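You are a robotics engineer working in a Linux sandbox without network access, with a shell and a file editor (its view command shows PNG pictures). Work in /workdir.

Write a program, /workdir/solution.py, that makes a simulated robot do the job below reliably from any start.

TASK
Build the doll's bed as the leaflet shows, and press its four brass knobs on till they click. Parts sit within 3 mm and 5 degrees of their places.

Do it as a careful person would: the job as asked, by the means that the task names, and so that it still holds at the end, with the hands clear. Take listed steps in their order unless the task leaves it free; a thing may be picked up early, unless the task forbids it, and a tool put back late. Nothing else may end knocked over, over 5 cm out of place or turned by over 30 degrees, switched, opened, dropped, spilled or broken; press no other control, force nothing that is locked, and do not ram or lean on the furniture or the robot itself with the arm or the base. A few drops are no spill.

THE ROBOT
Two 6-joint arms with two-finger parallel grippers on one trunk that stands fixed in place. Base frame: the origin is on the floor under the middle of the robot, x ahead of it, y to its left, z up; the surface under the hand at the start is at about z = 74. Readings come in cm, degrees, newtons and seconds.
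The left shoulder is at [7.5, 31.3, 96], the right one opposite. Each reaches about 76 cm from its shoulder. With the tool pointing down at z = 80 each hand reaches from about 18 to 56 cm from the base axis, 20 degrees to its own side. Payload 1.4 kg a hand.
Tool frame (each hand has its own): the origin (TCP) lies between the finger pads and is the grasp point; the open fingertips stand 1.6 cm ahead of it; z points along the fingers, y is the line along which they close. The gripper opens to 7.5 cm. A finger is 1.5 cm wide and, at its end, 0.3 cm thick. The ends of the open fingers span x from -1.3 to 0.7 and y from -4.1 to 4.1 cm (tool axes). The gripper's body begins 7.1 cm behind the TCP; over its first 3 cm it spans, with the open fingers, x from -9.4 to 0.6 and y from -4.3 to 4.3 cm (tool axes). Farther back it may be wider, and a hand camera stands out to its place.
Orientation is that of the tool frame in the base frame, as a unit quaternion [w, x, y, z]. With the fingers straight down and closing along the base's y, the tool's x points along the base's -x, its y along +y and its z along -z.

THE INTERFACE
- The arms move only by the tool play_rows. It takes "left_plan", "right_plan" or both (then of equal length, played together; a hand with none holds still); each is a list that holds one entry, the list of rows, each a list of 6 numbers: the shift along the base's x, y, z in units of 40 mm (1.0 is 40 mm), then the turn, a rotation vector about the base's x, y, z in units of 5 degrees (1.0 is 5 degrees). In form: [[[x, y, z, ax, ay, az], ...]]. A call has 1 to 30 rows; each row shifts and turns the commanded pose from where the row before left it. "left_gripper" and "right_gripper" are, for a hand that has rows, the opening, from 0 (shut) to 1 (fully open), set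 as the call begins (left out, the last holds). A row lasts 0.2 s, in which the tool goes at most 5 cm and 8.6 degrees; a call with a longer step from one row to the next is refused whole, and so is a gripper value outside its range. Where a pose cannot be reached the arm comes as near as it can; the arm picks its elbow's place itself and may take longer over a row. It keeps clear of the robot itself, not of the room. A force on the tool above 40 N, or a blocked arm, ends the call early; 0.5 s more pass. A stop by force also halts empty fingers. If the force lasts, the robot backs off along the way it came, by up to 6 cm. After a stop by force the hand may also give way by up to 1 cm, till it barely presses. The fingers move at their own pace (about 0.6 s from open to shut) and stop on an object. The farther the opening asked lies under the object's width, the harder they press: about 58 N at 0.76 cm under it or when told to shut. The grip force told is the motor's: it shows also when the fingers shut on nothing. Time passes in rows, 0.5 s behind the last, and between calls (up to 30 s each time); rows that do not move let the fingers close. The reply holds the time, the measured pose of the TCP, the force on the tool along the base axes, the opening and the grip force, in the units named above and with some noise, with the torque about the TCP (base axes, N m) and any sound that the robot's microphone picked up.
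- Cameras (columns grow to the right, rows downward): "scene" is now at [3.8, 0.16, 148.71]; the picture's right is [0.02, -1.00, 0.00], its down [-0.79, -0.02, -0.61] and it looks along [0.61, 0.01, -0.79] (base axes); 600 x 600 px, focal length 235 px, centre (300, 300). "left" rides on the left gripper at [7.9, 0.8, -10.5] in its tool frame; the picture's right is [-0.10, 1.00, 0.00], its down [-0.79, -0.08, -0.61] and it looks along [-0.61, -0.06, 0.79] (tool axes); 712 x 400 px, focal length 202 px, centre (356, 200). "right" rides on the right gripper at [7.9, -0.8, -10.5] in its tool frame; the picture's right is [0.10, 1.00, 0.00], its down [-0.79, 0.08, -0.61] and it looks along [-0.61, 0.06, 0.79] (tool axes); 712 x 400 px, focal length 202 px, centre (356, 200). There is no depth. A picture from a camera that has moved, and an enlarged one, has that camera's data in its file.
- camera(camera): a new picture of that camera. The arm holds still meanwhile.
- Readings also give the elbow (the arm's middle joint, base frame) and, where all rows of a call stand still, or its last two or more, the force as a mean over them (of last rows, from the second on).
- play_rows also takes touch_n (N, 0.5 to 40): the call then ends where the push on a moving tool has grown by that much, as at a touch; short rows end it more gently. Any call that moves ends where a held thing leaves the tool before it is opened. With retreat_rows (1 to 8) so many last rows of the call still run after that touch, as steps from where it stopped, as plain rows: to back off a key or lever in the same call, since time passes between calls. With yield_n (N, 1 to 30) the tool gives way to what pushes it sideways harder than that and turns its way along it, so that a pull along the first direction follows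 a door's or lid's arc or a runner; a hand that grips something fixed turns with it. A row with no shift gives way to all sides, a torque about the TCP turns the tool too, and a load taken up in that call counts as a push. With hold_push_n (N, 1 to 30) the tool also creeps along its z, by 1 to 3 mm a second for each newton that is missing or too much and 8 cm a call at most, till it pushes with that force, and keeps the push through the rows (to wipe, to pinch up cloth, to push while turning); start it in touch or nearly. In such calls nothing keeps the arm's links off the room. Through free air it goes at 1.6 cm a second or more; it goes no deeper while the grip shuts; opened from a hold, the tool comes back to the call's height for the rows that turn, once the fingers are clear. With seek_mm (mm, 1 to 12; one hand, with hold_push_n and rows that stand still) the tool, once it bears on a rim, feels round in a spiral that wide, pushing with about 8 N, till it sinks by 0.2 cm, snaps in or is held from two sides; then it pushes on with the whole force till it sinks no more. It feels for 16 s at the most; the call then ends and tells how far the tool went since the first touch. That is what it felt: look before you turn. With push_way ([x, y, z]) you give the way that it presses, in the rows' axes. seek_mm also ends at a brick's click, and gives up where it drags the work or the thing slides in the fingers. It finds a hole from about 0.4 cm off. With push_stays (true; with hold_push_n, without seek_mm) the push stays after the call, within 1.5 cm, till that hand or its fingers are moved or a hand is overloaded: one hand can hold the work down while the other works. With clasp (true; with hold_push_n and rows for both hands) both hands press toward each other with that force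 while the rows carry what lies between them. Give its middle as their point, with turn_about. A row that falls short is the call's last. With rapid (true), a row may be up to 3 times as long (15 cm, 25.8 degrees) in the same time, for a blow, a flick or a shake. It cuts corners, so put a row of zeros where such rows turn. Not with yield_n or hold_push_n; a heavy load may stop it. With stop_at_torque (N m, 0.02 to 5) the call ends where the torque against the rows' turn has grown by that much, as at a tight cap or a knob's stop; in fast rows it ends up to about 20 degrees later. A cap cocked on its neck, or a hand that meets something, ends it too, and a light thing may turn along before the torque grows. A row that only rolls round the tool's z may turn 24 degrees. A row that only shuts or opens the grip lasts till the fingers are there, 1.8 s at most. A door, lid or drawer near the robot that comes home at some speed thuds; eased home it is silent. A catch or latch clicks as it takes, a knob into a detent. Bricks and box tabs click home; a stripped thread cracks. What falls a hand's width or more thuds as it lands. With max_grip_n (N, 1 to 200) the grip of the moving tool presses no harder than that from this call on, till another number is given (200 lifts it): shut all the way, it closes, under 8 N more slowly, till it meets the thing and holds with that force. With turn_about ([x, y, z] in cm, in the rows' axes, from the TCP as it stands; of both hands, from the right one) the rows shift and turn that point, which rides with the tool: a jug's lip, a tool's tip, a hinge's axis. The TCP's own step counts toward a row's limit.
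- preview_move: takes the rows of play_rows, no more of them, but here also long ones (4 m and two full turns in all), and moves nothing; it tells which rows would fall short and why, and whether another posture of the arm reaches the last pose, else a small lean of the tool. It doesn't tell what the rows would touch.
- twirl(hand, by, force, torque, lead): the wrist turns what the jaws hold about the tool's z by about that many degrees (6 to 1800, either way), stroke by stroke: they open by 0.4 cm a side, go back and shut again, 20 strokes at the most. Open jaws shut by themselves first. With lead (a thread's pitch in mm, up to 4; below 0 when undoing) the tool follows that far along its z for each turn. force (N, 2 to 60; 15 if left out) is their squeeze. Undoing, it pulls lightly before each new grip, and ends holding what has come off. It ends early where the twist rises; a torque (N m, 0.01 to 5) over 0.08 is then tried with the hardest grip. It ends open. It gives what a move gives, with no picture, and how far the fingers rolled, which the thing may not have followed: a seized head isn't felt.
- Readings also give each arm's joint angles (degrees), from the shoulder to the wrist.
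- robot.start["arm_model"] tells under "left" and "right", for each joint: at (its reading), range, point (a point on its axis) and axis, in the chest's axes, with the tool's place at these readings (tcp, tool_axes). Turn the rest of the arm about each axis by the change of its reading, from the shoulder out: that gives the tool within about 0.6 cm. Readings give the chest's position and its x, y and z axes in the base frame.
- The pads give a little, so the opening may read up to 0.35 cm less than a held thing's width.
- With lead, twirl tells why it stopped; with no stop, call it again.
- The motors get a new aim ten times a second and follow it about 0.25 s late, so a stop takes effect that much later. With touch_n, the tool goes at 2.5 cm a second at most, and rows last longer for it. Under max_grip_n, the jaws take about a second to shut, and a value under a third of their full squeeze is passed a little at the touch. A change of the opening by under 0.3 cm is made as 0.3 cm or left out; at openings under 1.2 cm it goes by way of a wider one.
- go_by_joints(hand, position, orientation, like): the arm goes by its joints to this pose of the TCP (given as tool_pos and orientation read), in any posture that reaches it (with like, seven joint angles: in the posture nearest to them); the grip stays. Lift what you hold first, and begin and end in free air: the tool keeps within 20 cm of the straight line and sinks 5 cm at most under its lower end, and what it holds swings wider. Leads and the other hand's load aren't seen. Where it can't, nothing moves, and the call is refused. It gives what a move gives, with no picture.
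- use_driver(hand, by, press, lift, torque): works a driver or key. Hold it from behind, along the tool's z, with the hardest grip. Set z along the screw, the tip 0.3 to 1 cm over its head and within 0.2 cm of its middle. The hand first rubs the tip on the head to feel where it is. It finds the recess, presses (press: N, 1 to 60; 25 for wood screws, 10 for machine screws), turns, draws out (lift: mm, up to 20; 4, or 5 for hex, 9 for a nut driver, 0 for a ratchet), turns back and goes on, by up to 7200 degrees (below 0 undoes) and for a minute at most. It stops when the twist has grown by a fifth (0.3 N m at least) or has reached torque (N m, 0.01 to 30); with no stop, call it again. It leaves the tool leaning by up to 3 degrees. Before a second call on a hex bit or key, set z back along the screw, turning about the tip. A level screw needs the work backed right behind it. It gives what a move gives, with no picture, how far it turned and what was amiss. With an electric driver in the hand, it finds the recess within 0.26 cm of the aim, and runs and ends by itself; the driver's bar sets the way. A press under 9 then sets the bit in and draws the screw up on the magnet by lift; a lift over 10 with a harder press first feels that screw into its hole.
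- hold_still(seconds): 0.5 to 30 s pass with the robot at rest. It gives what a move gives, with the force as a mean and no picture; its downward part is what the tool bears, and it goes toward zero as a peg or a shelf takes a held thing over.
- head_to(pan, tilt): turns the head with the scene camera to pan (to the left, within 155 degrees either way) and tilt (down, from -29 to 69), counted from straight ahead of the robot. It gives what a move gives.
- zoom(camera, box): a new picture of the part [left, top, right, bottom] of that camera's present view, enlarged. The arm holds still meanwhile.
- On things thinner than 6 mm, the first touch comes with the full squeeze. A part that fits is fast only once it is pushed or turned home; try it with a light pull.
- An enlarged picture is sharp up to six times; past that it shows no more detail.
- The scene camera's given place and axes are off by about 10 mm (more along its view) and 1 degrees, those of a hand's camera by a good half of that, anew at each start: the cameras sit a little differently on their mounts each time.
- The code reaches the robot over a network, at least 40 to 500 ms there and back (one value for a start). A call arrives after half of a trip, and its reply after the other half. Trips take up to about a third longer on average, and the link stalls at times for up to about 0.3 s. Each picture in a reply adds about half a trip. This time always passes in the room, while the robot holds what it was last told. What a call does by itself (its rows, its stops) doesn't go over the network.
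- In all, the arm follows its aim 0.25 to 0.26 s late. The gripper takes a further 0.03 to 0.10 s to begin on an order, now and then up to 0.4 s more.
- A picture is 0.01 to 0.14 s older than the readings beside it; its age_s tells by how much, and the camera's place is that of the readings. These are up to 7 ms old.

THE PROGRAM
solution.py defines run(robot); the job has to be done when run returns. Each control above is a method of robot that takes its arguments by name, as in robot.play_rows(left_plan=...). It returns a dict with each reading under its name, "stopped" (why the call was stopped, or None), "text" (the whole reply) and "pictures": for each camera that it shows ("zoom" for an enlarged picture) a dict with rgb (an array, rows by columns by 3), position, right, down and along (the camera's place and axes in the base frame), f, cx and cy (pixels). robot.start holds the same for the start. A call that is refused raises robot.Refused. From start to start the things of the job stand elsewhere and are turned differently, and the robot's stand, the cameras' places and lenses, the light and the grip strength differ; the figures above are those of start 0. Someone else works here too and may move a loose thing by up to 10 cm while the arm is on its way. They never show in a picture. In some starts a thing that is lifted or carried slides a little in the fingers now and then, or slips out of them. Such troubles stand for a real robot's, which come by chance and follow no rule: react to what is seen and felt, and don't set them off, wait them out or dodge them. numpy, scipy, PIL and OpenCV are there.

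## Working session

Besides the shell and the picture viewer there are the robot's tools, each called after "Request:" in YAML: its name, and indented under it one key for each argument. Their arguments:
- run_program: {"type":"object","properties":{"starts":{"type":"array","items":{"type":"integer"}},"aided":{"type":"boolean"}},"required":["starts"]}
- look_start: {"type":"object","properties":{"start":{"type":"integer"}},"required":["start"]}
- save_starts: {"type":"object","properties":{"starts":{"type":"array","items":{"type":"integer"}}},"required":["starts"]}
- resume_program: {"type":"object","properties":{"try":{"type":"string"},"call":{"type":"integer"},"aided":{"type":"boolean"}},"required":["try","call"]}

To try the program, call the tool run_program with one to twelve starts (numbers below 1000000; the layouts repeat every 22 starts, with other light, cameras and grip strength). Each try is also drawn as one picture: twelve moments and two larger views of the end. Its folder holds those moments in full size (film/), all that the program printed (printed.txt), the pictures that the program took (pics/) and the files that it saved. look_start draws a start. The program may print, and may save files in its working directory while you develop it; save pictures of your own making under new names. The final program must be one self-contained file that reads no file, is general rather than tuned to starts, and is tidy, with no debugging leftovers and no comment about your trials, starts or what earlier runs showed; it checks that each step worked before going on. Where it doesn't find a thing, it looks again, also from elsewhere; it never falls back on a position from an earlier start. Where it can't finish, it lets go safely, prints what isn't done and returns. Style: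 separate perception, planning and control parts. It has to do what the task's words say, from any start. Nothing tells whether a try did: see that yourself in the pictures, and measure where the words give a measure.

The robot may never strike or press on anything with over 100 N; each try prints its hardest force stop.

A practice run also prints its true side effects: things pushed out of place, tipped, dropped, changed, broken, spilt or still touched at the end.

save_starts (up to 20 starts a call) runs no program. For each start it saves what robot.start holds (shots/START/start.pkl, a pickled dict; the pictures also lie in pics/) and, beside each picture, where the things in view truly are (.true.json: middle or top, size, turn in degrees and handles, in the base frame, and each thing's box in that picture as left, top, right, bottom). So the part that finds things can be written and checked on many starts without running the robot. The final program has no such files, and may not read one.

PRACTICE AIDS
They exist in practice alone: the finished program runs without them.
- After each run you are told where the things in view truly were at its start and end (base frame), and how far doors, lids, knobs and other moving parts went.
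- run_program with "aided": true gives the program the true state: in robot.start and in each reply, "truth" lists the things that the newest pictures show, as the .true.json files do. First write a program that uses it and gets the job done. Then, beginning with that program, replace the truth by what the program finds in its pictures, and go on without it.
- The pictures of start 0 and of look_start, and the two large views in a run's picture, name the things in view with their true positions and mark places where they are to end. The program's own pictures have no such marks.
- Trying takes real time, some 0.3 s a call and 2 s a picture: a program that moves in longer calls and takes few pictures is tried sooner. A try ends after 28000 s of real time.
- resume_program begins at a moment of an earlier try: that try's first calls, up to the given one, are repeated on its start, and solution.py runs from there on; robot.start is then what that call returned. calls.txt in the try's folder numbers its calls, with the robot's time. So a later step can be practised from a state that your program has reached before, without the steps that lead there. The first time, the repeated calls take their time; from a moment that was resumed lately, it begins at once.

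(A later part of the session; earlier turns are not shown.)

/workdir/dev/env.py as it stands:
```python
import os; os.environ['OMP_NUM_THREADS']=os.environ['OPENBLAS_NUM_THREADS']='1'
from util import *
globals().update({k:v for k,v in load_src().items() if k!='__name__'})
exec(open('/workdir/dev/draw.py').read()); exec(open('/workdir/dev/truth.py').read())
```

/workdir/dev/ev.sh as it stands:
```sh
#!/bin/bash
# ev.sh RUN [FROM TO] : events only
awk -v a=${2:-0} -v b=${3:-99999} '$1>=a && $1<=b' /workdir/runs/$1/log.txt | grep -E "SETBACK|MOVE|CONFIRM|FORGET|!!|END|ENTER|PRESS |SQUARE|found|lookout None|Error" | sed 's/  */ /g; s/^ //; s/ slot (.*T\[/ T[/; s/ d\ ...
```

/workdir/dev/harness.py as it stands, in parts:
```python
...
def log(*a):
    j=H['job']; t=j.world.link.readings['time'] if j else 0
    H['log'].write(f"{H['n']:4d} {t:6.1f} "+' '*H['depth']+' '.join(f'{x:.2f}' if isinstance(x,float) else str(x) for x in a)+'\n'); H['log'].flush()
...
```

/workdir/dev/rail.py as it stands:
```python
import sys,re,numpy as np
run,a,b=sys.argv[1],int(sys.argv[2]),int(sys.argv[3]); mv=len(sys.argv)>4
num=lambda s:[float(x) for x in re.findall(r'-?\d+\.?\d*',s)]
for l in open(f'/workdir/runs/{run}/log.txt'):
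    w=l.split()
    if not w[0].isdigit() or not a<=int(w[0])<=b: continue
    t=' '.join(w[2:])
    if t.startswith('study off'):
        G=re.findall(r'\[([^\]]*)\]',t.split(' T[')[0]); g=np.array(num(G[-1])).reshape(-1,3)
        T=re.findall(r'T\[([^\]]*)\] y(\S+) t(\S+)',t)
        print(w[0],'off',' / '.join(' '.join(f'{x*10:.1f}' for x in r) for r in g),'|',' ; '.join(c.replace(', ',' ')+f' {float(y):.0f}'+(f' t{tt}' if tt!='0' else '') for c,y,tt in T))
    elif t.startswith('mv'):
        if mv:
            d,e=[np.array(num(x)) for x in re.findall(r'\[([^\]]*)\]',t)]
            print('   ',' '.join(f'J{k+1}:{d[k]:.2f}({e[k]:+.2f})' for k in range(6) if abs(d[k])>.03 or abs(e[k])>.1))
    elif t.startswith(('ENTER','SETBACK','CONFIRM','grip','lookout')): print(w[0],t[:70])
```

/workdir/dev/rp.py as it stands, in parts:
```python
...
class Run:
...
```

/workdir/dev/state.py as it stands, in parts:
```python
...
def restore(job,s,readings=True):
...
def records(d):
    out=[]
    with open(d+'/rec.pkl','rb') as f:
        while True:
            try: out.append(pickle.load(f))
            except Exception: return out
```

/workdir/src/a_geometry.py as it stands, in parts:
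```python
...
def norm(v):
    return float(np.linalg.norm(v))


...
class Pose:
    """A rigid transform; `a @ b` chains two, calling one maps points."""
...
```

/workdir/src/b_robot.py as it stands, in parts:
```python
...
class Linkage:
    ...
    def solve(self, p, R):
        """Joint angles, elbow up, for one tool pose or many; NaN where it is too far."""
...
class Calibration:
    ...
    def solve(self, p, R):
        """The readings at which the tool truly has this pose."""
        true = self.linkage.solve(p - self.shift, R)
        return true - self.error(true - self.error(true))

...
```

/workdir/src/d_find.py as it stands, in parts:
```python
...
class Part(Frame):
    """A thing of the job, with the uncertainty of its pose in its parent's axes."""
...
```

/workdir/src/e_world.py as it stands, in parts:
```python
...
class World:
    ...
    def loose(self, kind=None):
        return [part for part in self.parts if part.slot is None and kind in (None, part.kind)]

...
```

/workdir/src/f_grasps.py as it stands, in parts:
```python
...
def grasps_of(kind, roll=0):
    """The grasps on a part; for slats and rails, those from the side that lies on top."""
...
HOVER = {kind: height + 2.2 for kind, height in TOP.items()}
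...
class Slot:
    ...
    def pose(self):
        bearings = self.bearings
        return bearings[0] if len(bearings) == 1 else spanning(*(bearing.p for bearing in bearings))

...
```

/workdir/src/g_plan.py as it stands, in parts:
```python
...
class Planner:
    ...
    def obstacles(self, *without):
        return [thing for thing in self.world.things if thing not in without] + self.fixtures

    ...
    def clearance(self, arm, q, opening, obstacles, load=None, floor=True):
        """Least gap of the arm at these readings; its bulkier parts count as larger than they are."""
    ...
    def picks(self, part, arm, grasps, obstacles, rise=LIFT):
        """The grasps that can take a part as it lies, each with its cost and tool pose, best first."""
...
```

```bash
cd /workdir && dev/ev.sh 014_start11 0 420 | tail -8; python dev/rail.py 014_start11 150 420 | cut -c1-150 | head -64
```

```text
40 MOVE knob (32.2,0.5,75.5 y-141.3 t87.5) -> park (33.6,-31.3,76.0 y-113.9 t90.0) right cost 4.8 lean 9
53 MOVE knob (35.3,17.9,76.0 y138.6 t90.9) -> park (34.0,40.6,76.0 y-33.3 t90.0) left cost 4.7 lean 14
65 MOVE knob (42.0,-6.2,76.0 y44.5 t90.5) -> park (33.3,-21.9,76.0 y50.4 t90.0) right cost 4.7 lean 2
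79 MOVE tall end (56.8,23.4 y-1.1) -> tall end (41.9,13.8 y-0.5) left cost 1.3 lean 15
103 CONFIRM True tall end (42.0,13.7 y-0.5) T[41.4, 13.9, 83.5] y-90.0 t0
103 MOVE short end (60.4,-5.5 y9.7) -> short end (41.8,-13.2 y-0.5) right cost 2.7 lean 30
165 CONFIRM True short end (41.8,-13.1 y-0.4) T[41.5, -12.9, 81.5] y-90.0 t0
165 MOVE rail (48.2,30.3 y179.4) -> far rail (47.7,0.2,79.3 y-90.4) left cost 2.7 lean 30
159 off -0.2 0.9 1.4 / -0.2 0.6 1.7 | 41.5 -12.9 81.6 -90 ; 41.4 13.9 83.5 -90
160 grip 5.00 -> 5.05
165 CONFIRM True short end (41.86,-13.15,74.90 y-0.4 t0.0) slot (41.80,-13
171 grip 0.00 -> 1.18
174 lookout [ -4.95 37.32 75.55 77.45 -54.19 -103.02]
180 off -3.5 -30.4 39.2 / -3.3 -27.2 31.2 | 44.3 0.7 85.6 -90 t1 ; 41.5 -12.9 81.5 -90 ; 41.5 -12.9 81.5 -90
185 off -1.6 2.5 37.8 / -1.6 2.3 36.3 | 47.4 0.6 85.7 -90 t2 ; 41.5 -12.9 81.5 -90 ; 41.5 -12.9 81.5 -90
194 off 0.4 2.8 32.8 / 0.4 3.8 30.9 | 47.5 0.4 85.2 -90 t2 ; 41.5 -12.9 81.5 -90 ; 41.5 -12.9 81.5 -90
200 off -1.1 -1.2 25.8 / -1.1 -1.2 25.9 | 47.1 0.5 84.6 -90 t2 ; 41.5 -12.9 81.5 -90 ; 41.5 -12.9 81.5 -90
209 off -0.2 1.7 27.5 / -0.2 2.1 26.8 | 47.4 0.4 84.7 -90 t2 ; 41.5 -12.9 81.5 -90 ; 41.5 -12.9 81.5 -90
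214 off -2.0 -1.6 13.8 / -2.0 -1.0 17.6 | 47.1 0.6 83.6 -90 t3 ; 41.5 -12.8 81.5 -90 ; 41.5 -12.8 81.5 -90
214 ENTER True
221 off -0.3 0.0 17.9 / -0.3 2.1 18.4 | 47.3 0.5 83.8 -90 t2 ; 41.5 -12.9 81.5 -90 ; 41.5 -12.9 81.5 -90
227 off -1.3 -1.0 9.9 / -1.3 0.4 12.7 | 47.2 0.6 83.1 -90 t3 ; 41.4 -12.9 81.5 -90 ; 41.4 -12.9 81.5 -90
227 ENTER True
233 off 0.0 -0.1 11.7 / 0.0 0.4 12.7 | 47.2 0.5 83.2 -90 t2 ; 41.4 -12.9 81.5 -90 ; 41.4 -12.9 81.5 -90
238 off 0.1 -0.2 4.1 / 0.1 0.5 6.8 | 47.2 0.6 82.5 -90 t3 ; 41.4 -12.9 81.5 -90 ; 41.4 -12.9 81.5 -90
238 ENTER True
247 off 0.2 -0.1 2.2 / 0.2 0.5 2.3 | 47.2 0.6 82.2 -90 t2 ; 41.3 -12.9 81.5 -90 ; 41.3 -12.9 81.5 -90
255 off 1.0 -0.4 -5.1 / 1.0 1.0 0.5 | 47.2 0.6 81.7 -90 t4 ; 41.3 -12.9 81.5 -90 ; 41.3 -12.9 81.5 -90
261 off 1.7 0.1 1.1 / 1.7 1.0 4.9 | 47.3 0.5 82.3 -90 t3 ; 41.4 -12.9 81.5 -90 ; 41.4 -12.9 81.5 -90
261 ENTER False
271 off 1.0 0.2 3.6 / 1.0 0.8 4.2 | 47.2 0.5 82.3 -90 t2 ; 41.3 -12.9 81.5 -90 ; 41.3 -12.9 81.5 -90
278 off 1.0 0.2 3.8 / 1.0 1.2 4.3 | 47.2 0.5 82.4 -90 t2 ; 41.3 -12.9 81.5 -90 ; 41.3 -12.9 81.5 -90
286 off 1.0 -0.5 -4.5 / 1.0 0.5 0.2 | 47.2 0.6 81.8 -90 t3 ; 41.3 -12.9 81.5 -90 ; 41.3 -12.9 81.5 -90
294 off 1.5 0.1 0.4 / 1.6 0.8 4.1 | 47.2 0.5 82.2 -90 t3 ; 41.4 -12.9 81.5 -90 ; 41.4 -12.9 81.5 -90
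294 ENTER False
302 off 0.4 -0.1 4.4 / 0.4 0.9 4.9 | 47.3 0.6 82.4 -90 t3 ; 41.4 -12.8 81.5 -90 ; 41.4 -12.8 81.5 -90
310 off -0.5 -0.6 -4.5 / -0.5 0.4 0.8 | 47.2 0.7 81.8 -90 t4 ; 41.4 -12.8 81.5 -90 ; 41.4 -12.8 81.5 -90
315 off 0.2 0.0 4.4 / 0.3 0.7 7.3 | 47.4 0.6 82.5 -90 t3 ; 41.5 -12.8 81.5 -90 ; 41.5 -12.8 81.5 -90
315 ENTER False
322 off 0.5 -0.3 5.1 / 0.5 0.2 5.1 | 47.4 0.6 82.4 -90 t3 ; 41.6 -12.9 81.5 -90 ; 41.6 -12.9 81.5 -90
327 off 0.3 -0.6 -5.3 / 0.3 0.4 1.0 | 47.4 0.6 81.7 -90 t4 ; 41.6 -12.8 81.5 -90 ; 41.6 -12.8 81.5 -90
334 off 1.1 0.2 10.2 / 1.1 1.4 12.4 | 47.5 0.5 83.1 -90 t3 ; 41.7 -12.9 81.5 -90 ; 41.7 -12.9 81.5 -90
334 ENTER False
344 off -2.1 -2.6 42.4 / -1.9 -3.2 33.4 | 47.2 0.6 85.8 -90 ; 41.7 -12.9 81.5 -90 ; 41.7 -12.9 81.5 -90
349 off -0.2 0.5 32.3 / -0.2 1.0 31.3 | 47.5 0.4 85.2 -90 t2 ; 41.7 -12.9 81.5 -90 ; 41.7 -12.9 81.5 -90
354 off -0.5 -0.0 29.7 / -0.5 0.7 29.5 | 47.5 0.4 85.0 -90 t2 ; 41.7 -12.9 81.5 -90 ; 41.7 -12.9 81.5 -90
359 off -2.1 -3.3 13.3 / -2.1 -2.2 17.9 | 47.2 0.6 83.5 -90 t3 ; 41.7 -12.8 81.5 -90 ; 41.7 -12.8 81.5 -90
359 ENTER True
367 off -0.5 0.4 20.4 / -0.5 2.2 19.3 | 47.6 0.5 84.0 -90 t2 ; 41.8 -12.8 81.5 -90 ; 41.8 -12.8 81.5 -90
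372 off -1.1 0.1 6.6 / -1.1 1.2 9.7 | 47.5 0.6 82.8 -90 t3 ; 41.7 -12.8 81.5 -90 ; 41.7 -12.8 81.5 -90
372 ENTER True
379 off -0.0 0.0 11.2 / -0.0 0.7 12.1 | 47.5 0.5 83.1 -90 t3 ; 41.7 -12.8 81.5 -90 ; 41.7 -12.8 81.5 -90
387 off -0.4 0.4 13.7 / -0.4 0.8 14.3 | 47.6 0.5 83.4 -90 t2 ; 41.7 -12.8 81.5 -90 ; 41.7 -12.8 81.5 -90
395 off -0.5 -0.6 -4.8 / -0.5 0.5 0.6 | 47.5 0.6 81.7 -90 t4 ; 41.7 -12.8 81.5 -90 ; 41.7 -12.8 81.5 -90
395 ENTER True
403 off -0.2 -0.7 3.1 / -0.2 0.6 5.0 | 47.6 0.6 82.4 -90 t3 ; 41.8 -12.9 81.5 -90 ; 41.8 -12.9 81.5 -90
411 off 1.9 -0.6 7.2 / 1.9 2.3 5.6 | 47.7 0.3 82.6 -90 t3 ; 41.9 -13.0 81.5 -91 ; 41.9 -13.0 81.5 -91
419 off 1.6 -0.3 2.1 / 1.6 1.2 4.3 | 47.7 0.4 82.3 -90 t3 ; 41.9 -12.9 81.5 -90 ; 41.9 -12.9 81.5 -90
```

```bash
cd /workdir && dev/ev.sh 014_start10 420 9999 150 | tail -24; echo; dev/ev.sh 014_start22 520 9999 150 | tail -18
```

```text
465 CONFIRM True short end (41.3,-24.8 y-0.5) T[40.7, -25.4, 81.5] y89.0 t0
465 MOVE slat (40.2,26.4 y89.0) -> slat 5 (41.5,-1.7,81.1 y-0.2) left cost 0.8 lean 30
FFT 552 CONFIRM True slat 5 (41.5,-1.7,81.2 y0.1 t0.6) T[41.0, -2.4, 82.0] y0.0 t0
552 MOVE slat (50.4,26.2 y90.2) -> park (39.8,13.4 y3.3) left cost 3.7 lean 15
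564 MOVE slat (39.8,13.4 y-176.7) -> slat 1 (41.4,-21.0,81.1 y-0.1) right cost 1.0 lean 30
T 602 CONFIRM True slat 1 (41.4,-21.0,81.2 y-0.4 t0.5) T[40.8, -21.6, 82.0] y-1.0 t0
602 MOVE slat (46.3,27.8,74.8 y86.3 t0.4) -> slat 4 (41.5,-6.6,81.1 y-0.1) left cost 1.5 lean 30
T 644 CONFIRM True slat 4 (41.5,-6.4,81.1 y-0.1 t0.3) T[40.9, -7.1, 82.0] y0.0 t0
644 MOVE slat (30.4,34.4,75.0 y81.8 t90.0) -> park (36.9,17.3,76.1 y-139.1 t37.0) left cost 5.3 lean 0
661 MOVE slat (37.2,16.9 y-139.1) -> slat 2 (41.5,-16.2,81.1 y-0.1) right cost 1.1 lean 30
665 found ['slat(40.5,16.6,75.9 y38.5 t90.0)']
665 SETBACK the slat isn't where it was
671 FORGET slat (40.7,16.6,75.9 y38.7 t90.0)
671 found ['slat(44.0,16.5,75.9 y38.1 t90.0)']
671 MOVE slat (44.0,16.5,75.9 y38.1 t90.0) -> park (41.0,16.3,76.1 y1.5 t37.0) left cost 5.2 lean 15
682 MOVE slat (41.0,15.8 y1.5) -> slat 2 (41.5,-16.4,81.1 y-0.3) right cost 1.6 lean 42
686 SETBACK the slat lies otherwise than thought
692 MOVE slat (40.9,16.0,75.9 y2.2 t90.0) -> park (41.0,16.3,76.1 y1.5 t37.0) left cost 4.9 lean 15
704 MOVE slat (41.0,15.8 y1.5) -> slat 2 (41.5,-16.4,81.1 y-0.2) right cost 1.6 lean 42
708 SETBACK the slat lies otherwise than thought
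714 MOVE slat (41.1,15.8,75.9 y1.8 t90.0) -> park (41.0,16.3,76.1 y1.5 t37.0) left cost 4.9 lean 15
724 MOVE slat (41.0,15.8 y1.5) -> slat 2 (41.5,-16.4,81.1 y-0.2) right cost 1.6 lean 42
728 SETBACK the slat lies otherwise than thought
730 END undone ["the slat 2 isn't in", "the slat 3 isn't in"]

FFFFFF 781 SETBACK the slat 2 doesn't go in
793 FORGET slat (52.1,35.3 y-17.7)
793 found ['slat(47.2,35.9 y162.4)']
793 MOVE slat (47.2,35.9 y162.4) -> slat 2 (41.3,-7.6,81.2 y1.0) left cost 1.1 lean 30
T 838 CONFIRM True slat 2 (41.3,-7.5,81.2 y1.2) T[41.0, -8.1, 82.0] y-179.0 t0
838 MOVE slat (57.3,45.0,75.0 y12.0 t90.0) -> park (41.6,32.8,76.1 y30.1 t37.0) left cost 7.6 lean 30
842 SETBACK the slat lies otherwise than thought
847 MOVE slat (56.3,45.2,73.2 y0.8 t17.7) -> park (38.9,33.2 y99.1) left cost 10.8 rough True lean 36
867 MOVE slat (38.9,33.2 y-80.9) -> slat 3 (41.3,-2.8,81.1 y0.9) left cost 0.5 lean 15
870 SETBACK the slat lies otherwise than thought
875 MOVE slat (39.1,35.0,75.9 y-81.0 t90.0) -> park (38.2,32.8,76.1 y0.9 t37.0) left cost 4.0 lean 15
885 MOVE slat (38.2,32.3 y0.9) -> slat 3 (41.6,-2.9,81.1 y0.8) left cost 0.6 lean 15
887 SETBACK the slat lies otherwise than thought
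892 MOVE slat (37.6,31.5,75.9 y1.1 t90.0) -> park (41.1,33.6,76.1 y30.1 t37.0) left cost 3.8 lean 15
903 MOVE slat (41.3,33.2 y30.1) -> slat 3 (41.4,-2.9,81.1 y0.1) left cost 0.5 lean 15
905 SETBACK the slat lies otherwise than thought
906 END undone ["the slat 3 isn't in", "the tall panel isn't in"]
```

```bash
cd /workdir && cat dev/state.py | head -50; dev/ev.sh 014_start25 500 9999 150 | tail -12
```

```text
import pickle,time,traceback,os,json,glob
def _P(p): return (p.p.copy(),p.R.copy())
def snap(job):
    W=job.world; tags={id(W.bed):'bed',**{id(a.tool):a.side for a in W.arms},**{id(p):k for k,p in enumerate(W.parts)}}
    def part(p): return dict(kind=p.kind,local=_P(p.local),parent=tags.get(id(p.parent)),doubt=p.doubt)
    idx=lambda p: W.parts.index(p) if p in W.parts else None
    cams={id(W.scene):'scene',**{id(a.camera):a.side for a in W.arms}}
    S=job.planner.slots
    return dict(scene=_P(W.scene.local),board=_P(W.board.local),bed=_P(W.bed.local),felt={cams[id(k)]:v for k,v in W.felt.items()},
        readings={k:v for k,v in W.link.readings.items() if k not in('pictures','arm_model')},clicked=[S.index(s) for s in job.clicked],
        arms=[dict(cam=_P(a.camera.local),x=a.calibration.x.copy(),P=a.calibration.P.copy(),at=a.calibration.looked_at.copy(),aim=a.drive.aim.copy(),adrift=a.drive.adrift,lead=(a.drive.lasting.copy(),a.drive.passing.copy(),a.drive.learnt_at.copy()),
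                   load=idx(job.hands[a].load),grasp=job.hands[a].grasp and (_P(job.hands[a].grasp.local),job.hands[a].grasp.width)) for a in W.arms],
        parts=[part(p) for p in W.parts],holder=W.holder and part(W.holder),site=S and _P(S[0].pose@Pose((0,-END_SPACING/2,0))),slots=[idx(s.part) for s in S])
def restore(job,s,readings=True):
    W=job.world; cams={'scene':W.scene,**{a.side:a.camera for a in W.arms}}
    def part(d):
        p=Part(d['kind'],Pose(*d['local'])); p.doubt=d['doubt']; return p
    W.scene.local,W.board.local,W.bed.local=(Pose(*s[k]) for k in('scene','board','bed')); W.felt={cams[k]:v for k,v in s['felt'].items()}
    if readings: W.link.readings={**W.link.readings,**s['readings']}
    W.parts=[part(d) for d in s['parts']]; W.holder=s['holder'] and part(s['holder'])
    tags={'bed':W.bed,None:None,**{a.side:a.tool for a in W.arms},**dict(enumerate(W.parts))}
    for p,d in zip(W.parts,s['parts']): p.parent=tags[d['parent']]
    for a,d in zip(W.arms,s['arms']):
        a.camera.local=Pose(*d['cam']); c=a.calibration; c.x,c.P,c.looked_at=d['x'].copy(),d['P'].copy(),d['at'].copy(); a.drive.aim=d['aim']; a.drive.adrift=d.get('adrift',False)
        if isinstance(d['lead'],tuple): a.drive.lasting,a.drive.passing,a.drive.learnt_at=d['lead']
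        h=job.hands[a]; h.load=None if d['load'] is None else W.parts[d['load']]; h.grasp=d['grasp'] and Grasp(Pose(*d['grasp'][0]),d['grasp'][1],0)
    if s['site']:
        job.planner.slots=bed_slots(Pose(*s['site']))
        for sl,k in zip(job.planner.slots,s['slots']):
            if k is not None: sl.part=W.parts[k]; sl.part.slot=sl
        job.clicked={job.planner.slots[k] for k in s.get('clicked',[])}
    W.update()
class FakeRobot:
    Refused=RuntimeError
    def __init__(s,st): s.start=st
def records(d):
    out=[]
    with open(d+'/rec.pkl','rb') as f:
        while True:
            try: out.append(pickle.load(f))
            except Exception: return out
510 CONFIRM True short end (45.3,-15.7 y0.2) T[46.2, -14.9, 81.5] y-89.0 t0
510 SETBACK no slat was within reach
515 SETBACK no slat was within reach
519 SETBACK no slat was within reach
523 SETBACK no slat was within reach
523 END undone ["the slat 3 isn't in", "the tall panel isn't in"]
```

```bash
cd /workdir && cat > /tmp/a6.py <<'EOF'
import sys; sys.path.insert(0,'/workdir/dev')
from rp import *
np.set_printoptions(precision=2,suppress=True,linewidth=200)
for n in ('014_start25','014_start24'):
    r=Run(n); restore(r.job,r.R[-1]['state']); P=r.job.planner; W=r.W
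    slot=P.slots[8]; print(n,[ (p.kind,p.pose.p.round(1),round(p.pose.yaw)) for p in W.loose('slat')],slot.pose.p,[s.part.pose.p[1].round(2) for s in P.slots[4:8]])
    part=W.loose('slat')[0]
    for arm in W.arms:
        pk=P.picks(part,arm,grasps_of('slat'),P.obstacles())
        seated=Part('slat',slot.pose)
        pt=P.picks(seated,arm,grasps_of('slat'),P.obstacles(part),HOVER['slat'])
        p0=P.picks(seated,arm,grasps_of('slat'),None,HOVER['slat'])
        print(arm.side,len(pk),len(pt),len(p0))
        for c,g,tool in p0[:3]:
            q=arm.calibration.solve(tool.p,tool.R)
            print('  ',[(getattr(b,'kind','fix'),round(float(P.clearance(arm,q,3.1,[b],floor=False)),2)) for b in P.obstacles(part) if P.clearance(arm,q,3.1,[b],floor=False)<.6])
EOF
python /tmp/a6.py
```

```text
014_start25 [('slat', array([48.4, 41.9, 73.7]), -123)] [45.35 -2.33 81.21] [np.float64(7.39), np.float64(-11.9), np.float64(2.52), np.float64(-7.11)]
left 0 12 12
   []
   []
   []
right 0 14 14
   []
   []
   []
014_start24 [('slat', array([49.7, 31.4, 74.3]), 91)] [45.2  -8.64 81.18] [np.float64(0.99), np.float64(-18.3), np.float64(-3.83), np.float64(-13.47)]
left 0 8 8
   []
   []
   []
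right 0 19 19
   []
   []
   []
```

```bash
cd /workdir && cat src/d_find.py
```

```text
# ======================================================================================
# Perception: finding the board and the loose parts
# ======================================================================================

def camera_pose(picture):
    u, _, vt = np.linalg.svd(np.c_[picture["right"], picture["down"], picture["along"]])
    return Pose(picture["position"], u @ vt)


def ramp(value, low, high):
    return np.clip((value - low) / (high - low), 0, 1)


def green_view(picture, camera):
    """A view that shows only what is green."""
    red, green, blue = np.moveaxis(View(picture, camera).smooth, 2, 0)
    shade = 60 + 120 * ramp(green - red, -0.08, 0.04) * (green > blue - 0.1)
    return View({**picture, "rgb": np.dstack([shade] * 3).astype(np.uint8)}, camera)


def guess_board(green, level):
    """Where a rectangle of the board's size covers the most green."""
    xs, ys = np.arange(10, 105, 0.5), np.arange(-95, 95, 0.5)
    grid = np.stack(np.broadcast_arrays(xs[:, None], ys, level), -1)
    felt = cv2.remap(green.rgb[..., 0], green.project(grid)[0].astype(np.float32), None, cv2.INTER_LINEAR)
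    felt = ramp(felt.astype(np.float32), 60, 180)
    span = np.arange(-52, 52.1, 0.5)
    offsets = np.stack(np.broadcast_arrays(span[:, None], span, 0), -1)
    guesses = []
    for yaw in np.arange(-30, 30.1, 1.5):
        outside = np.max(np.abs(offsets @ rot(EZ, yaw))[..., :2] - BOARD_HALF, -1)
        kernel = (outside < 0) - 2.0 * ((outside > 0) & (outside < 3))
        score = cv2.filter2D(felt, -1, kernel, borderType=cv2.BORDER_CONSTANT)
        i, j = np.unravel_index(score.argmax(), score.shape)
        guesses.append((score[i, j], flat_pose(xs[i], ys[j], level, yaw)))
    return max(guesses, key=first)[1]


def mosaic(pictures, camera):
    """One view made of enlargements of the same camera, the first of them at the back."""
    f = max(picture["f"] for picture in pictures[1:])
    spans = [(np.array([(0, 0), picture["rgb"].shape[1::-1]]) - (picture["cx"], picture["cy"]))
             * f / picture["f"] for picture in pictures]
    low, high = np.min(spans[1:], (0, 1)), np.max(spans[1:], (0, 1))
    size = np.ceil(high - low).astype(int)
    rgb = np.zeros((size[1], size[0], 3), np.uint8)
    for picture, span in zip(pictures, spans):
        scale = f / picture["f"]
        warp = np.c_[scale * np.eye(2), span[0] - low + (scale - 1) / 2]
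        cv2.warpAffine(picture["rgb"], warp, tuple(size), rgb, cv2.INTER_LINEAR, cv2.BORDER_TRANSPARENT)
    return View({"rgb": rgb, "f": f, "cx": -low[0], "cy": -low[1]}, camera)


class Part(Frame):
    """A thing of the job, with the uncertainty of its pose in its parent's axes."""

    def __init__(self, kind, pose):
        super().__init__(pose, None, SOLIDS[kind])
        self.kind, self.family, self.slot = kind, family(kind), None
        self.doubt = on_table(0.1, 0.6)

    @property
    def middle(self):
        return self.pose(self.solid.centre)

    def corners(self, margin=0.0):
        return self.pose(self.solid.box(margin))


def floor_at(board, x, y):
    """Height of what lies under places: the felt, or the table beside it."""
    local = board.pose.inv(np.stack(np.broadcast_arrays(x, y, 0.0), -1))
    return board.pose.p[2] - BOARD_THICK * np.any(np.abs(local[..., :2]) > BOARD_HALF, -1)


def looseness(kind, pose, board):
    """How a resting part may differ from a rough guess; on the board's edge it may tilt."""
    solid = SOLIDS[kind]
    askew = np.ptp(floor_at(board, *pose(solid.box())[:, :2].T)) > 0
    if kind == "knob":
        tilt = 12 if askew or pose.tilt > 120 else 3
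        return freedom((0.4, 0.4, 0.3 * askew), (tilt, tilt, 15))
    turn = np.radians(45 / solid.radius)
    askew = askew and kind in ("slat", "rail")
    along = np.diag([1.1, 0.5, 0.4 * askew, 0.05 * askew, 0.6 * turn * askew, turn])
    return np.kron(np.eye(2), rot(EZ, pose.yaw)) @ along[:, along.any(0)]


class Finder:
    """Finds parts in one view: by colour and contrast first, then by fitting their edges."""

    NEUTRAL = 0.4
    SURE = 0.66

    def __init__(self, view, board, known, felt):
        self.view, self.board, self.known = view, board, list(known)
        self.colour = view.blurred(1.5)
        self.hidden = view.cover(self.known)
        red, green, blue = np.moveaxis(self.colour - felt.astype(np.float32), 2, 0)
        warm, yellow = red - green, green - blue
        self.materials = {"wood": ramp(warm, 0.16, 0.28) * ramp(warm, 0.85, 0.7),
                          "paint": ramp(green, 0.1, 0.35) * ramp(warm, 0.36, 0.27),
                          "heart": cv2.dilate(ramp(warm, 0.6, 0.8), np.ones((7, 7))),
                          "brass": ramp(yellow - 0.6 * warm, 0.08, 0.28) * ramp(warm, 0.1, 0.2)}

    def _at(self, image, points):
        pixels, depth = self.view.project(points)
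        u, v = (np.clip(pixels[..., a] + 0.5, 0, self.view.size[a] - 1).astype(int) for a in (0, 1))
        inside = (depth > 1) & (u > 0) & (v > 0) & (u < self.view.size[0] - 1) & (v < self.view.size[1] - 1)
        return image[v, u], inside & (self.hidden[v, u] == 0)

    def _rest(self, kind, R, x, y):
        in_holder = family(kind) == "panel" and R[2, 2] > 0.7
        return resting(kind, R, x, y, floor_at(self.board, x, y) + HOLDER_FLOOR * in_holder)

    @staticmethod
    def _probes(kind):
        """Points in a part, each with its material, and the line and girth that it has there."""
        if kind == "knob":
            return [(np.zeros(3), "brass", axis, np.full(3, 0.75))
                    for axis in (EX, EY, unit(EX + EY), unit(EX - EY))]
        if family(kind) == "panel":
            shoulder, _, tip = PANELS[kind]
            return [(EZ * (tip + 1.7), "heart", None, None)] + [
                (np.array([x, 0, z]), "paint", None, None)
                for x in (-6.5, 6.5, -3, 3) for z in (shoulder - 0.6, shoulder - 2)]
        probes = []
        for low, high in SOLIDS[kind].bulk:
            half, axis = (high - low) / 2, np.eye(3)[np.argmax(high - low)]
            for share in (0, -0.85, 0.85, -0.45, 0.45) if half.max() > 3 else ():
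                probes.append(((low + high) / 2 + share * half * axis, "paint" if kind == "slat" else "wood",
                               axis, half * (1 - axis)))
        return sorted(probes, key=lambda probe: abs(probe[0][0]))

    def proposals(self, kind, roll, places):
        """Poses of a part that lies in this way over one of the places, the likeliest first."""
        solid, probes = SOLIDS[kind], self._probes(kind)
        period = 360 if family(kind) in ("end", "panel") and roll else 180
        yaws = np.linspace(0, period, 1 if kind == "knob" else int(solid.high[0] * period / 32), endpoint=False)
        R = spin(2, yaws) @ rot(EX, roll)
        lying = self._rest(kind, rot(EX, roll), *self.board.pose.p[:2])
        height = lying(solid.centre)[2] - self.board.pose.p[2]
        middles = np.c_[places, floor_at(self.board, *places.T) + height]
        if roll == 0 or period == 180:
            like, shown = self._at(self.materials[probes[0][1]], middles + R[0] @ (probes[0][0] - solid.centre))
            middles = middles[(like > 0.3) | ~shown & self.view.shows(middles)]
        spot, turn = np.mgrid[:len(middles), :len(yaws)].reshape(2, -1)
        score = np.zeros(len(spot))
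        for k, (point, material, axis, girth) in enumerate(probes):
            inner = middles[spot] + (R @ (point - solid.centre))[turn]
            like, shown = self._at(self.materials[material], inner)
            if axis is not None:
                across = unit(cross((R @ axis)[turn], inner - self.view.camera.pose.p))
                reach = np.abs(np.einsum("na,nab->nb", across, R[turn])) @ girth + 0.7
                colour, stands_out = self._at(self.colour, inner)[0], 0
                for side in (-1, 1):
                    beside, free = self._at(self.colour, inner + side * across * reach[:, None])
                    contrast = ramp(np.linalg.norm(beside - colour, axis=1), 0.08, 0.4)
                    stands_out = stands_out + np.where(free, contrast, 0.7) / 2
                like = like * stands_out ** 2
            score += np.where(shown, like, self.NEUTRAL)
            keep = score > 0.07 + 0.38 * k
            spot, turn, score = spot[keep], turn[keep], score[keep]
        if kind in ("slat", "rail"):
            for beyond in (-1.2, -2.4, 1.2, 2.4):
                ends = middles[spot] + R[turn, :, 0] * (np.sign(beyond) * solid.high[0] + beyond)
                like, shown = self._at(self.materials[probes[0][1]], ends)
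                score -= np.where(shown, like, self.NEUTRAL) * 0.25
        while len(score):
            best = np.argmax(score)
            yield self._rest(kind, R[turn[best]], *middles[spot[best], :2])
            near = np.linalg.norm(middles[spot] - middles[spot[best]], axis=1) < 2.0
            keep = ~(near & (np.abs(wrap(yaws[turn] - yaws[turn[best]], period)) < 15))
            spot, turn, score = spot[keep], turn[keep], score[keep]

    def overlap(self, pose):
        """How well a knob's outline covers the brass about it."""
        pieces = [self.view.project(pose(piece))[0] for piece in SOLIDS["knob"].pieces]
        reach = 2.1 * self.view.f / self.view.project(pose.p)[1]
        corner, scale = self.view.project(pose.p)[0] - reach, 24 / reach
        warp = np.c_[scale * np.eye(2), -scale * corner]
        brass, hidden = (cv2.warpAffine(image, warp, (48, 48)) for image in (self.materials["brass"], self.hidden))
        brass = ndimage.binary_fill_holes(cv2.morphologyEx(brass, cv2.MORPH_CLOSE, np.ones((5, 5))) > 0.4)
        drawn = np.zeros((48, 48), np.uint8)
        for pixels in pieces:
            cv2.fillConvexPoly(drawn, cv2.convexHull(((pixels - corner) * scale * 16).astype(np.int32)), 1, shift=4)
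        drawn, seen = drawn > 0, hidden == 0
        return np.sum(drawn & brass & seen) / (np.sum((drawn | brass) & seen) + 10)

    def weigh(self, kind, pose, search=True):
        """Fits a part from a rough guess; returns its merit and its pose."""
        body = Frame(pose, None, SOLIDS[kind])
        fit = Fit([self.view], [body], {body: looseness(kind, pose, self.board)}, self.known,
                  4 if kind == "knob" else 8)
        if search:
            fit.search(tries=700, most=120)
        fit.refine((5, 3) if search else (6, 3))
        merit = fit.quality() - 0.004 * fit.x @ fit.x
        return (0.35 * merit + 0.65 * self.overlap(body.pose) if kind == "knob" else merit), body.pose

    def identify(self, kind, pose):
        """Tries each way in which the part could lie at about this pose; returns the best."""
        x, y, _ = middle = pose(SOLIDS[kind].centre)
        if kind in ("slat", "rail"):
            guesses = [self._rest(kind, rot(EZ, pose.yaw) @ rot(EX, roll), x, y) for roll in ROLLS[kind]]
            return max((self.weigh(kind, guess) for guess in guesses), key=first)
        if kind != "knob":
            return self.weigh(kind, pose)
        middle = self._brass_middle(middle)
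        guesses = []
        for roll, step in zip(ROLLS[kind], (20, 360, 120)):
            for yaw in range(0, 360, step):
                guess = self._rest(kind, rot(EZ, yaw) @ rot(EX, roll), x, y)
                spot = self.view.on_level(middle, guess(KNOB_BULK)[2])
                guesses.append(guess.shifted(spot - guess(KNOB_BULK)))
        guesses.sort(key=lambda guess: -self.overlap(guess))
        return max((self.weigh(kind, guess, False) for guess in guesses[:8]), key=first)

    def _brass_middle(self, point):
        """The pixel in the middle of the patch of brass near a point."""
        pixel, depth = self.view.project(point)
        disc = np.mgrid[-10:11, -10:11].reshape(2, -1).T / 10
        disc = disc[np.sum(disc ** 2, 1) <= 1] * 2.0 * self.view.f / depth
        for _ in range(3):
            brass = cv2.remap(self.materials["brass"], (pixel + disc)[None].astype(np.float32), None,
                              cv2.INTER_LINEAR)[0]
            pixel = pixel + brass @ disc / (brass.sum() + 1)
        return pixel

    def collides(self, kind, pose):
        """Whether a part at this pose would share its room with a known one."""
        balls = SOLIDS[kind].balls
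        return any(np.mean(box_gaps(pose(balls[:, :3]), [other]) < 0.3 * balls[:, 3]) > 0.2
                   for other in self.known if isinstance(other, Part))

    def find(self, kind, count, places, rolls=None, patience=6):
        """Up to `count` parts of a kind over the places; they join the known bodies."""
        found = []
        for roll in rolls or ROLLS[family(kind)][:1]:
            misses = 0
            for pose in self.proposals(kind, roll, places):
                if len(found) == count or misses > patience:
                    break
                if self.collides(kind, pose):
                    continue
                merit, pose = self.identify(kind, pose) if kind == "knob" else self.weigh(kind, pose)
                if merit > 0.35 and kind in ("slat", "rail"):
                    merit, pose = max((merit, pose), self.identify(kind, pose), key=first)
                if merit > self.SURE and not self.collides(kind, pose):
                    found.append(Part(kind, pose))
                    self.known.append(found[-1])
                    self.hidden |= self.view.cover(found[-1:])
                else:
                    misses += 1
        return found


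def felt_colour(view, board):
    """The felt's log colour in a view, by which the other colours are judged."""
    spots = board.pose(np.mgrid[-16:17:2, -42:43:2, 0:1].reshape(3, -1).T)
    u, v = view.project(spots[view.shows(spots)])[0].astype(int).T
    colours = view.blurred(1.5)[v, u]
    return np.median(colours[np.argsort(colours[:, 0] - colours[:, 1])[:len(colours) // 2 + 1]], 0)
```

```bash
cd /workdir && cat > /tmp/a7.py <<'EOF'
import sys; sys.path.insert(0,'/workdir/dev')
from rp import *
for n,xy in (('014_start25',(48.4,41.9)),('014_start24',(49.7,31.4))):
    R=records('/workdir/runs/'+n); last=None; print(n,R[-1]['state']['board'][0].round(1))
    for r in R:
        s=r.get('after') or r.get('state')
        if not s: continue
        P=[p for p in s['parts'] if p['kind']=='slat' and p['parent'] is None and norm(p['local'][0][:2]-xy)<2.5]
        if P:
            p=Pose(*P[0]['local'])
            if last is None or norm(p.p-last.p)>.12: print(r['n'],r['t'],r.get('k'),p.p.round(2),round(p.tilt,1),end=' | '); last=p
    T=[t for t in R[-1]['state']['readings'].get('truth',[]) if 'slat' in t['name'] and t['centre'][2]<78]; print(T)
EOF
python /tmp/a7.py
```

```text
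014_start25 [53.2  4.1 74.9]
29 step None [47.91 42.25 74.9 ] 0.0 | 36 fit 7 [48.12 41.97 74.88] 0.6 | 77 fit 13 [48.18 42.06 74.81] 0.7 | 89 fit 15 [48.31 42.24 74.74] 2.3 | 107 fit 19 [48.27 42.08 74.55] 2.2 | 127 fit 22 [48.51 42.36 74.66] 2.0 | 224 fit 38 [48.7  42.53 74.7 ] 1.6 | 234 fit 40 [48.9  42.54 74.64] 1.4 | 238 fit 41 [49.23 42.49 74.49] 1.1 | 312 fit 52 [49.43 42.51 74.4 ] 1.0 | 316 fit 53 [49.06 42.76 74.35] 1.6 | 322 fit 54 [48.94 42.5  74.15] 1.4 | 326 fit 55 [48.75 42.41 74.14] 2.1 | 337 fit 57 [48.83 42.28 73.97] 1.6 | 343 fit 58 [48.92 42.22 73.88] 1.1 | 349 fit 59 [48.57 42.38 73.65] 1.6 | 352 fit 60 [48.48 42.2  73.72] 2.5 | 416 fit 70 [48.45 41.76 73.91] 2.1 | 439 fit 74 [48.44 41.53 73.62] 2.6 | 453 fit 76 [48.37 41.33 73.57] 2.1 | 469 fit 79 [48.28 41.42 73.68] 2.2 | 492 fit 83 [48.41 41.41 73.6 ] 2.3 | 497 fit 84 [48.08 41.65 73.74] 2.8 | 505 fit 85 [48.07 41.51 73.67] 2.7 | 519 fit 88 [48.36 41.87 73.74] 2.9 | [{'name': 'bed slat', 'centre': [48.7, 42.8, 75.6], 'size': [14.0, 2.0, 1.5], 'yaw': 58.0, 'tilt': 0, 'foot_top_z': [74.9, 76.4]}]
014_start24 [53.2 -5.1 74.9]
10 fit 0 [49.65 31.24 74.34] 3.3 | 15 fit 2 [49.65 31.6  74.34] 3.3 | 43 fit 8 [49.62 31.38 74.34] 3.3 | 76 fit 13 [49.84 31.73 74.34] 3.3 | 80 fit 14 [50.01 31.7  74.34] 3.3 | 131 fit 23 [50.01 31.36 74.34] 3.3 | 240 fit 39 [49.82 31.16 74.34] 3.3 | 253 fit 41 [49.86 30.91 74.34] 3.3 | 265 fit 43 [49.88 30.78 74.34] 3.3 | 270 fit 44 [49.81 30.9  74.34] 3.3 | 283 fit 47 [49.82 30.72 74.34] 3.3 | 542 fit 81 [49.81 30.39 74.34] 3.3 | 548 fit 82 [49.85 30.17 74.34] 3.3 | 555 fit 83 [49.86 30.   74.34] 3.3 | 612 fit 92 [49.85 29.86 74.34] 3.3 | 641 fit 97 [49.8  29.71 74.34] 3.3 | 646 fit 98 [49.87 30.1  74.34] 3.3 | 653 fit 99 [49.92 30.22 74.34] 3.3 | 660 fit 100 [49.91 30.42 74.34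] 3.3 | 668 fit 101 [49.93 30.25 74.34] 3.3 | 688 fit 104 [49.96 30.11 74.34] 3.3 | 712 fit 108 [49.87 30.41 74.34] 3.3 | 715 fit 109 [49.64 30.61 74.34] 3.3 | 724 fit 110 [49.83 30.56 74.34] 3.3 | 731 fit 111 [49.92 30.81 74.34] 3.3 | 745 fit 113 [49.91 30.51 74.34] 3.3 | 798 fit 122 [49.94 30.37 74.34] 3.3 | 802 fit 123 [49.83 30.51 74.34] 3.3 | 813 fit 125 [49.8  30.81 74.34] 3.3 | 818 fit 126 [49.84 31.09 74.34] 3.3 | 824 fit 127 [49.82 31.41 74.34] 3.3 | 876 fit 136 [49.66 31.24 74.34] 3.3 | 893 fit 139 [49.69 30.84 74.34] 3.3 | 918 fit 143 [49.68 31.33 74.34] 3.3 | [{'name': 'bed slat', 'centre': [49.9, 31.0, 75.6], 'size': [14.0, 2.0, 1.5], 'yaw': -90.0, 'tilt': 0, 'foot_top_z': [74.9, 76.4]}]
```

```bash
cd /workdir && dev/ev.sh 014_start7 0 9999 130 | grep -iE "knob|SETBACK" | head -30; python - <<'EOF'
import sys; sys.path.insert(0,'/workdir/dev')
from rp import *
R=records('/workdir/runs/014_start7'); last=None
print(R[-1]['state']['board'][0].round(1))
for r in R:
    s=r.get('after') or r.get('state')
    if not s: continue
    T=[t['centre'] for t in s['readings'].get('truth',[]) if 'knob' in t['name'] and t['centre'][1]<-38 and t['centre'][0]<33]
    if T and T!=last: print(r['n'],T,end=' '); last=T
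EOF
```

```text
30 MOVE knob (30.2,-20.1,75.2 y-81.5 t84.7) -> park (34.2,-36.2,76.0 y162.4 t90.0) right cost 8.0 rough True lean 20
56 MOVE knob (37.2,-14.2,76.0 y115.8 t89.4) -> park (38.2,-40.7,76.0 y-123.5 t90.0) right cost 4.6 lean 1
TTTTTTTT 454 SETBACK the near rail doesn't go in
460 FORGET knob (29.8,-43.2,75.1 y-58.3 t86.8)
592 SETBACK a pose is out of reach
1226 MOVE knob (34.4,-35.1,76.0 y-24.2 t72.0) -> far knob of the tall end (50.5,7.4,93.1 y32.3) right cost 1.5 lean 27
1230 SETBACK the knob lies otherwise than thought
1235 MOVE knob (34.2,-36.1,76.0 y-31.4 t87.3) -> far knob of the tall end (50.5,7.3,93.1 y32.4) right cost 3.1 lean 27
T 1271 CONFIRM True far knob of the tall end (50.5,7.3,93.2 y2.3 t3.2) T[49.7, 7.1, 92.9] y176.0 t0
1293 MOVE knob (38.3,-40.6,76.0 y35.7 t90.4) -> far knob of the short end (51.5,-19.5,89.1 y32.6) right cost 1.0 lean 16
T 1334 CONFIRM True far knob of the short end (51.4,-19.5,89.2 y2.5 t0.4) T[50.5, -19.8, 88.9] y-127.0 t0
1356 MOVE knob (52.0,-47.6,75.1 y75.3 t89.9) -> park (35.7,-37.3,76.0 y-102.2 t90.0) right cost 4.0 lean 15
1367 MOVE knob (35.7,-37.3,76.0 y59.4 t90.0) -> near knob of the tall end (33.5,6.8,93.1 y47.3) right cost 0.9 lean 15
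T 1402 CONFIRM True near knob of the tall end (33.4,6.5,93.2 y2.4 t1.6) T[32.6, 6.5, 92.9] y21.0 t0
1441 SETBACK no knob was within reach
1463 SETBACK no knob was within reach
1485 SETBACK no knob was within reach
1507 SETBACK no knob was within reach
1508 END undone ["the near knob of the short end isn't in"]
[49.2  0.4 74.9]
10 [[29.0, -43.0, 75.1]] 
```

```bash
cd /workdir && python - <<'EOF'
import sys; sys.path.insert(0,'/workdir/dev')
from rp import *
r=Run('014_start7'); R=r.R; last=None
for x in R:
    s=x.get('after') or x.get('state')
    if not s: continue
    T=[t['centre'] for t in s['readings'].get('truth',[]) if 'knob' in t['name'] and t['centre'][1]<-42 and t['centre'][0]<33]
    if T: last=(x['n'],T)
print('last seen',last)
print(open(r.d+'/log.txt').read().count('heard'))
EOF
grep -E "heard" runs/014_start7/log.txt | cut -c1-140 | head -5; awk '$1>=10 && $1<=130' runs/014_start7/log.txt | grep -E "MOVE|POOR|lookout" | cut -c1-210
```

```text
last seen (35, [[29.0, -43.0, 75.1]])
4
  46   94.6      !! play_rows None heard: thud
1286 1447.1    !! play_rows None heard: snap
1349 1524.3    !! play_rows None heard: snap
1418 1610.4    !! play_rows None heard: snap
  17   30.1  MOVE slat (35.02,5.27,74.66 y62.6 t0.9) -> park (42.90,34.96,74.90 y57.0 t0.0) left cost 4.9 rough False lean 14
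  30   67.8  MOVE knob (30.20,-20.15,75.29 y-81.5 t84.7) -> park (34.22,-36.24,76.00 y162.4 t90.0) right cost 8.0 rough True lean 20
  49  101.4   FIT#7 v1 q0.77 | knob 0.86,26.0 q0.85/72 (34.91,-37.40,80.80 y-93.5 t76.2) | tool 0.84,1.2 POOR ['knob(29.81,-43.43,75.10 y-46.9 t84.6)q0.30/71'] 0.3s
  53  101.4    FIT#8 v1 q0.86 | bed 0.00,0.0 POOR ['knob(29.73,-43.50,75.10 y-51.4 t84.9)q0.40/35'] 0.2s
  56  109.1  MOVE knob (37.27,-14.29,76.00 y115.8 t89.4) -> park (38.21,-40.77,76.00 y-123.5 t90.0) right cost 4.6 rough False lean 1
  64  128.1   FIT#10 v1 q0.79 | knob 0.42,1.5 q0.91/97 (38.13,-42.14,81.04 y163.4 t91.6) | tool 0.45,0.4 POOR ['knob(29.73,-43.35,75.10 y-54.3 t85.0)q0.35/87'] 0.1s
  68  128.1    FIT#11 v1 q0.87 | bed 0.00,0.0 POOR ['knob(29.78,-43.32,75.10 y-55.1 t85.1)q0.40/41'] 0.3s
  71  135.0  MOVE tall end (56.40,13.86,74.90 y-0.5 t0.0) -> tall end (42.20,7.13,74.90 y0.2 t0.0) left cost 1.5 rough False lean 15
  97  165.6  MOVE short end (50.19,-21.24,74.90 y-0.3 t0.0) -> short end (42.33,-19.83,74.90 y0.2 t0.0) right cost 1.1 rough False lean 0
 104  182.7   lookout [ -7.94  18.4  115.25  32.62  57.    72.33]
```

```bash
cd /workdir && awk '$1>=30 && $1<=49' runs/014_start7/log.txt | cut -c1-175; ls runs/014_start7/pics | head -30 | tr '\n' ' '
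```

```text
  30   67.8   mv l 5 d [ 0.01 -6.44 -3.83 10.28  0.03  0.  ] e [-0.05  0.18 -0.36  0.19  0.08  0.01]
  30   67.8 ---- fill tall end
  30   67.8  MOVE knob (30.20,-20.15,75.29 y-81.5 t84.7) -> park (34.22,-36.24,76.00 y162.4 t90.0) right cost 8.0 rough True lean 20
  31   73.3   mv l 15 d [ -3.37 -60.52 -24.2   40.82   9.88  50.71] e [-0.6  -0.44 -0.04 -0.11 -0.29 -0.32]
  32   78.3   mv r 19 d [ 39.04  63.78  31.34 -28.32  11.74  -8.12] e [-0.13  0.03 -0.25  0.19  0.14 -0.14]
  33   78.3    FIT#6 v1 q0.82 | tool 0.18,0.7  0.1s
  35   78.3   inspect True knob (30.15,-20.32,75.03 y-77.1 t88.3) moved 0.31,5 T[29.4, -20.3, 75.1] y12.0 t90 d[-1.05 -0.05  0.08]
  35   78.3   room 6.00 0.35
  36   81.0   mv r 4 d [ 1.55 -0.54  5.99 -8.84  1.54 -2.32] e [-0.   -0.08 -0.08 -0.33  0.16 -0.11]
  36   81.0   steer [1.  0.5 0.1 0.2 0.1 0.  1.  0.5 0.2]
  37   82.8   mv r 4 d [ 0.    3.09  0.8  -3.42 -0.16  0.12] e [-0.02 -0.29  0.1  -0.57 -0.12  0.03]
  37   82.8   steer [1.2 0.  0.3 0.2 0.  0.  1.2 0.  0.3]
  38   84.1    mv r 1 d [ 0.    0.19  0.    0.43  0.   -0.24] e [ 0.01 -0.01 -0.05  0.55 -0.03  0.12]
  38   84.1   steered 1 [-0.9 -0.2  0.4 -0.2 -0.   0.  -0.9 -0.2  0.3]
  39   85.8   mv r 3 d [ 0.01  2.58  0.31 -3.27  0.15  0.1 ] e [-0.03 -0.49 -0.22  0.74  0.07 -0.02]
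  39   85.8   steer [-0.1  0.8  1.7 -0.   0.3  0.  -0.1  0.8  1.7]
  40   87.0    mv r 1 d [ 0.    0.66  0.   -0.47  0.    0.33] e [-0.01 -0.63  0.01  0.49  0.01 -0.28]
  41   88.4    mv r 1 d [ 0.    0.62  0.   -0.5   0.    0.35] e [ 0.01 -0.61 -0.04  0.53 -0.01 -0.34]
  42   89.8    mv r 1 d [ 0.    0.65  0.   -0.48  0.    0.3 ] e [ 0.02 -0.65  0.    0.48 -0.01 -0.29]
  43   91.1    mv r 1 d [ 0.    0.65  0.   -0.48  0.    0.21] e [-0.08 -0.61 -0.    0.52 -0.03 -0.17]
  44   92.3    mv r 1 d [ 0.    0.59  0.   -0.52  0.    0.4 ] e [-0.05 -0.51 -0.12  0.53  0.02 -0.21]
  45   93.6    mv r 1 d [ 0.    0.59  0.   -0.41  0.    0.5 ] e [ 0.02 -0.4  -0.21  0.71  0.02 -0.31]
  45   93.6   steered 6 [-0.1  0.7  1.5  0.   0.3  0.  -0.2  0.7  1.5]
  46   94.6      !! play_rows None heard: thud
  46   94.6    grip 0.00 -> 2.09
  47   96.7   mv r 5 d [-0.   -8.18 -2.19 10.41 -0.01 -0.02] e [ 0.02  0.28  0.01 -0.21 -0.06 -0.09]
  48  101.4   mv r 18 d [-40.64 -13.94  10.96  -9.41 -13.08 -83.92] e [-0.08  0.15  0.65 -1.07 -0.19  0.01]
  49  101.4   FIT#7 v1 q0.77 | knob 0.86,26.0 q0.85/72 (34.91,-37.40,80.80 y-93.5 t76.2) | tool 0.84,1.2 POOR ['knob(29.81,-43.43,75.10 y-46.9 t84.6)q0.30/71'] 0.3s
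  49  101.4   SURVEY
000_left.json 000_left.png 000_right.json 000_right.png 000_scene.json 000_scene.png 006_scene.json 006_scene.png 007_zoom.json 007_zoom.png 008_zoom.json 008_zoom.png 009_zoom.json 009_zoom.png 012_left.json 012_left.png 014_left.json 014_left.png 018_right.json 018_right.png 021_right.json 021_right.png 026_left.json 026_left.png 027_zoom.json 027_zoom.png 035_left.json 035_left.png 043_right.json 043_right.png 
```

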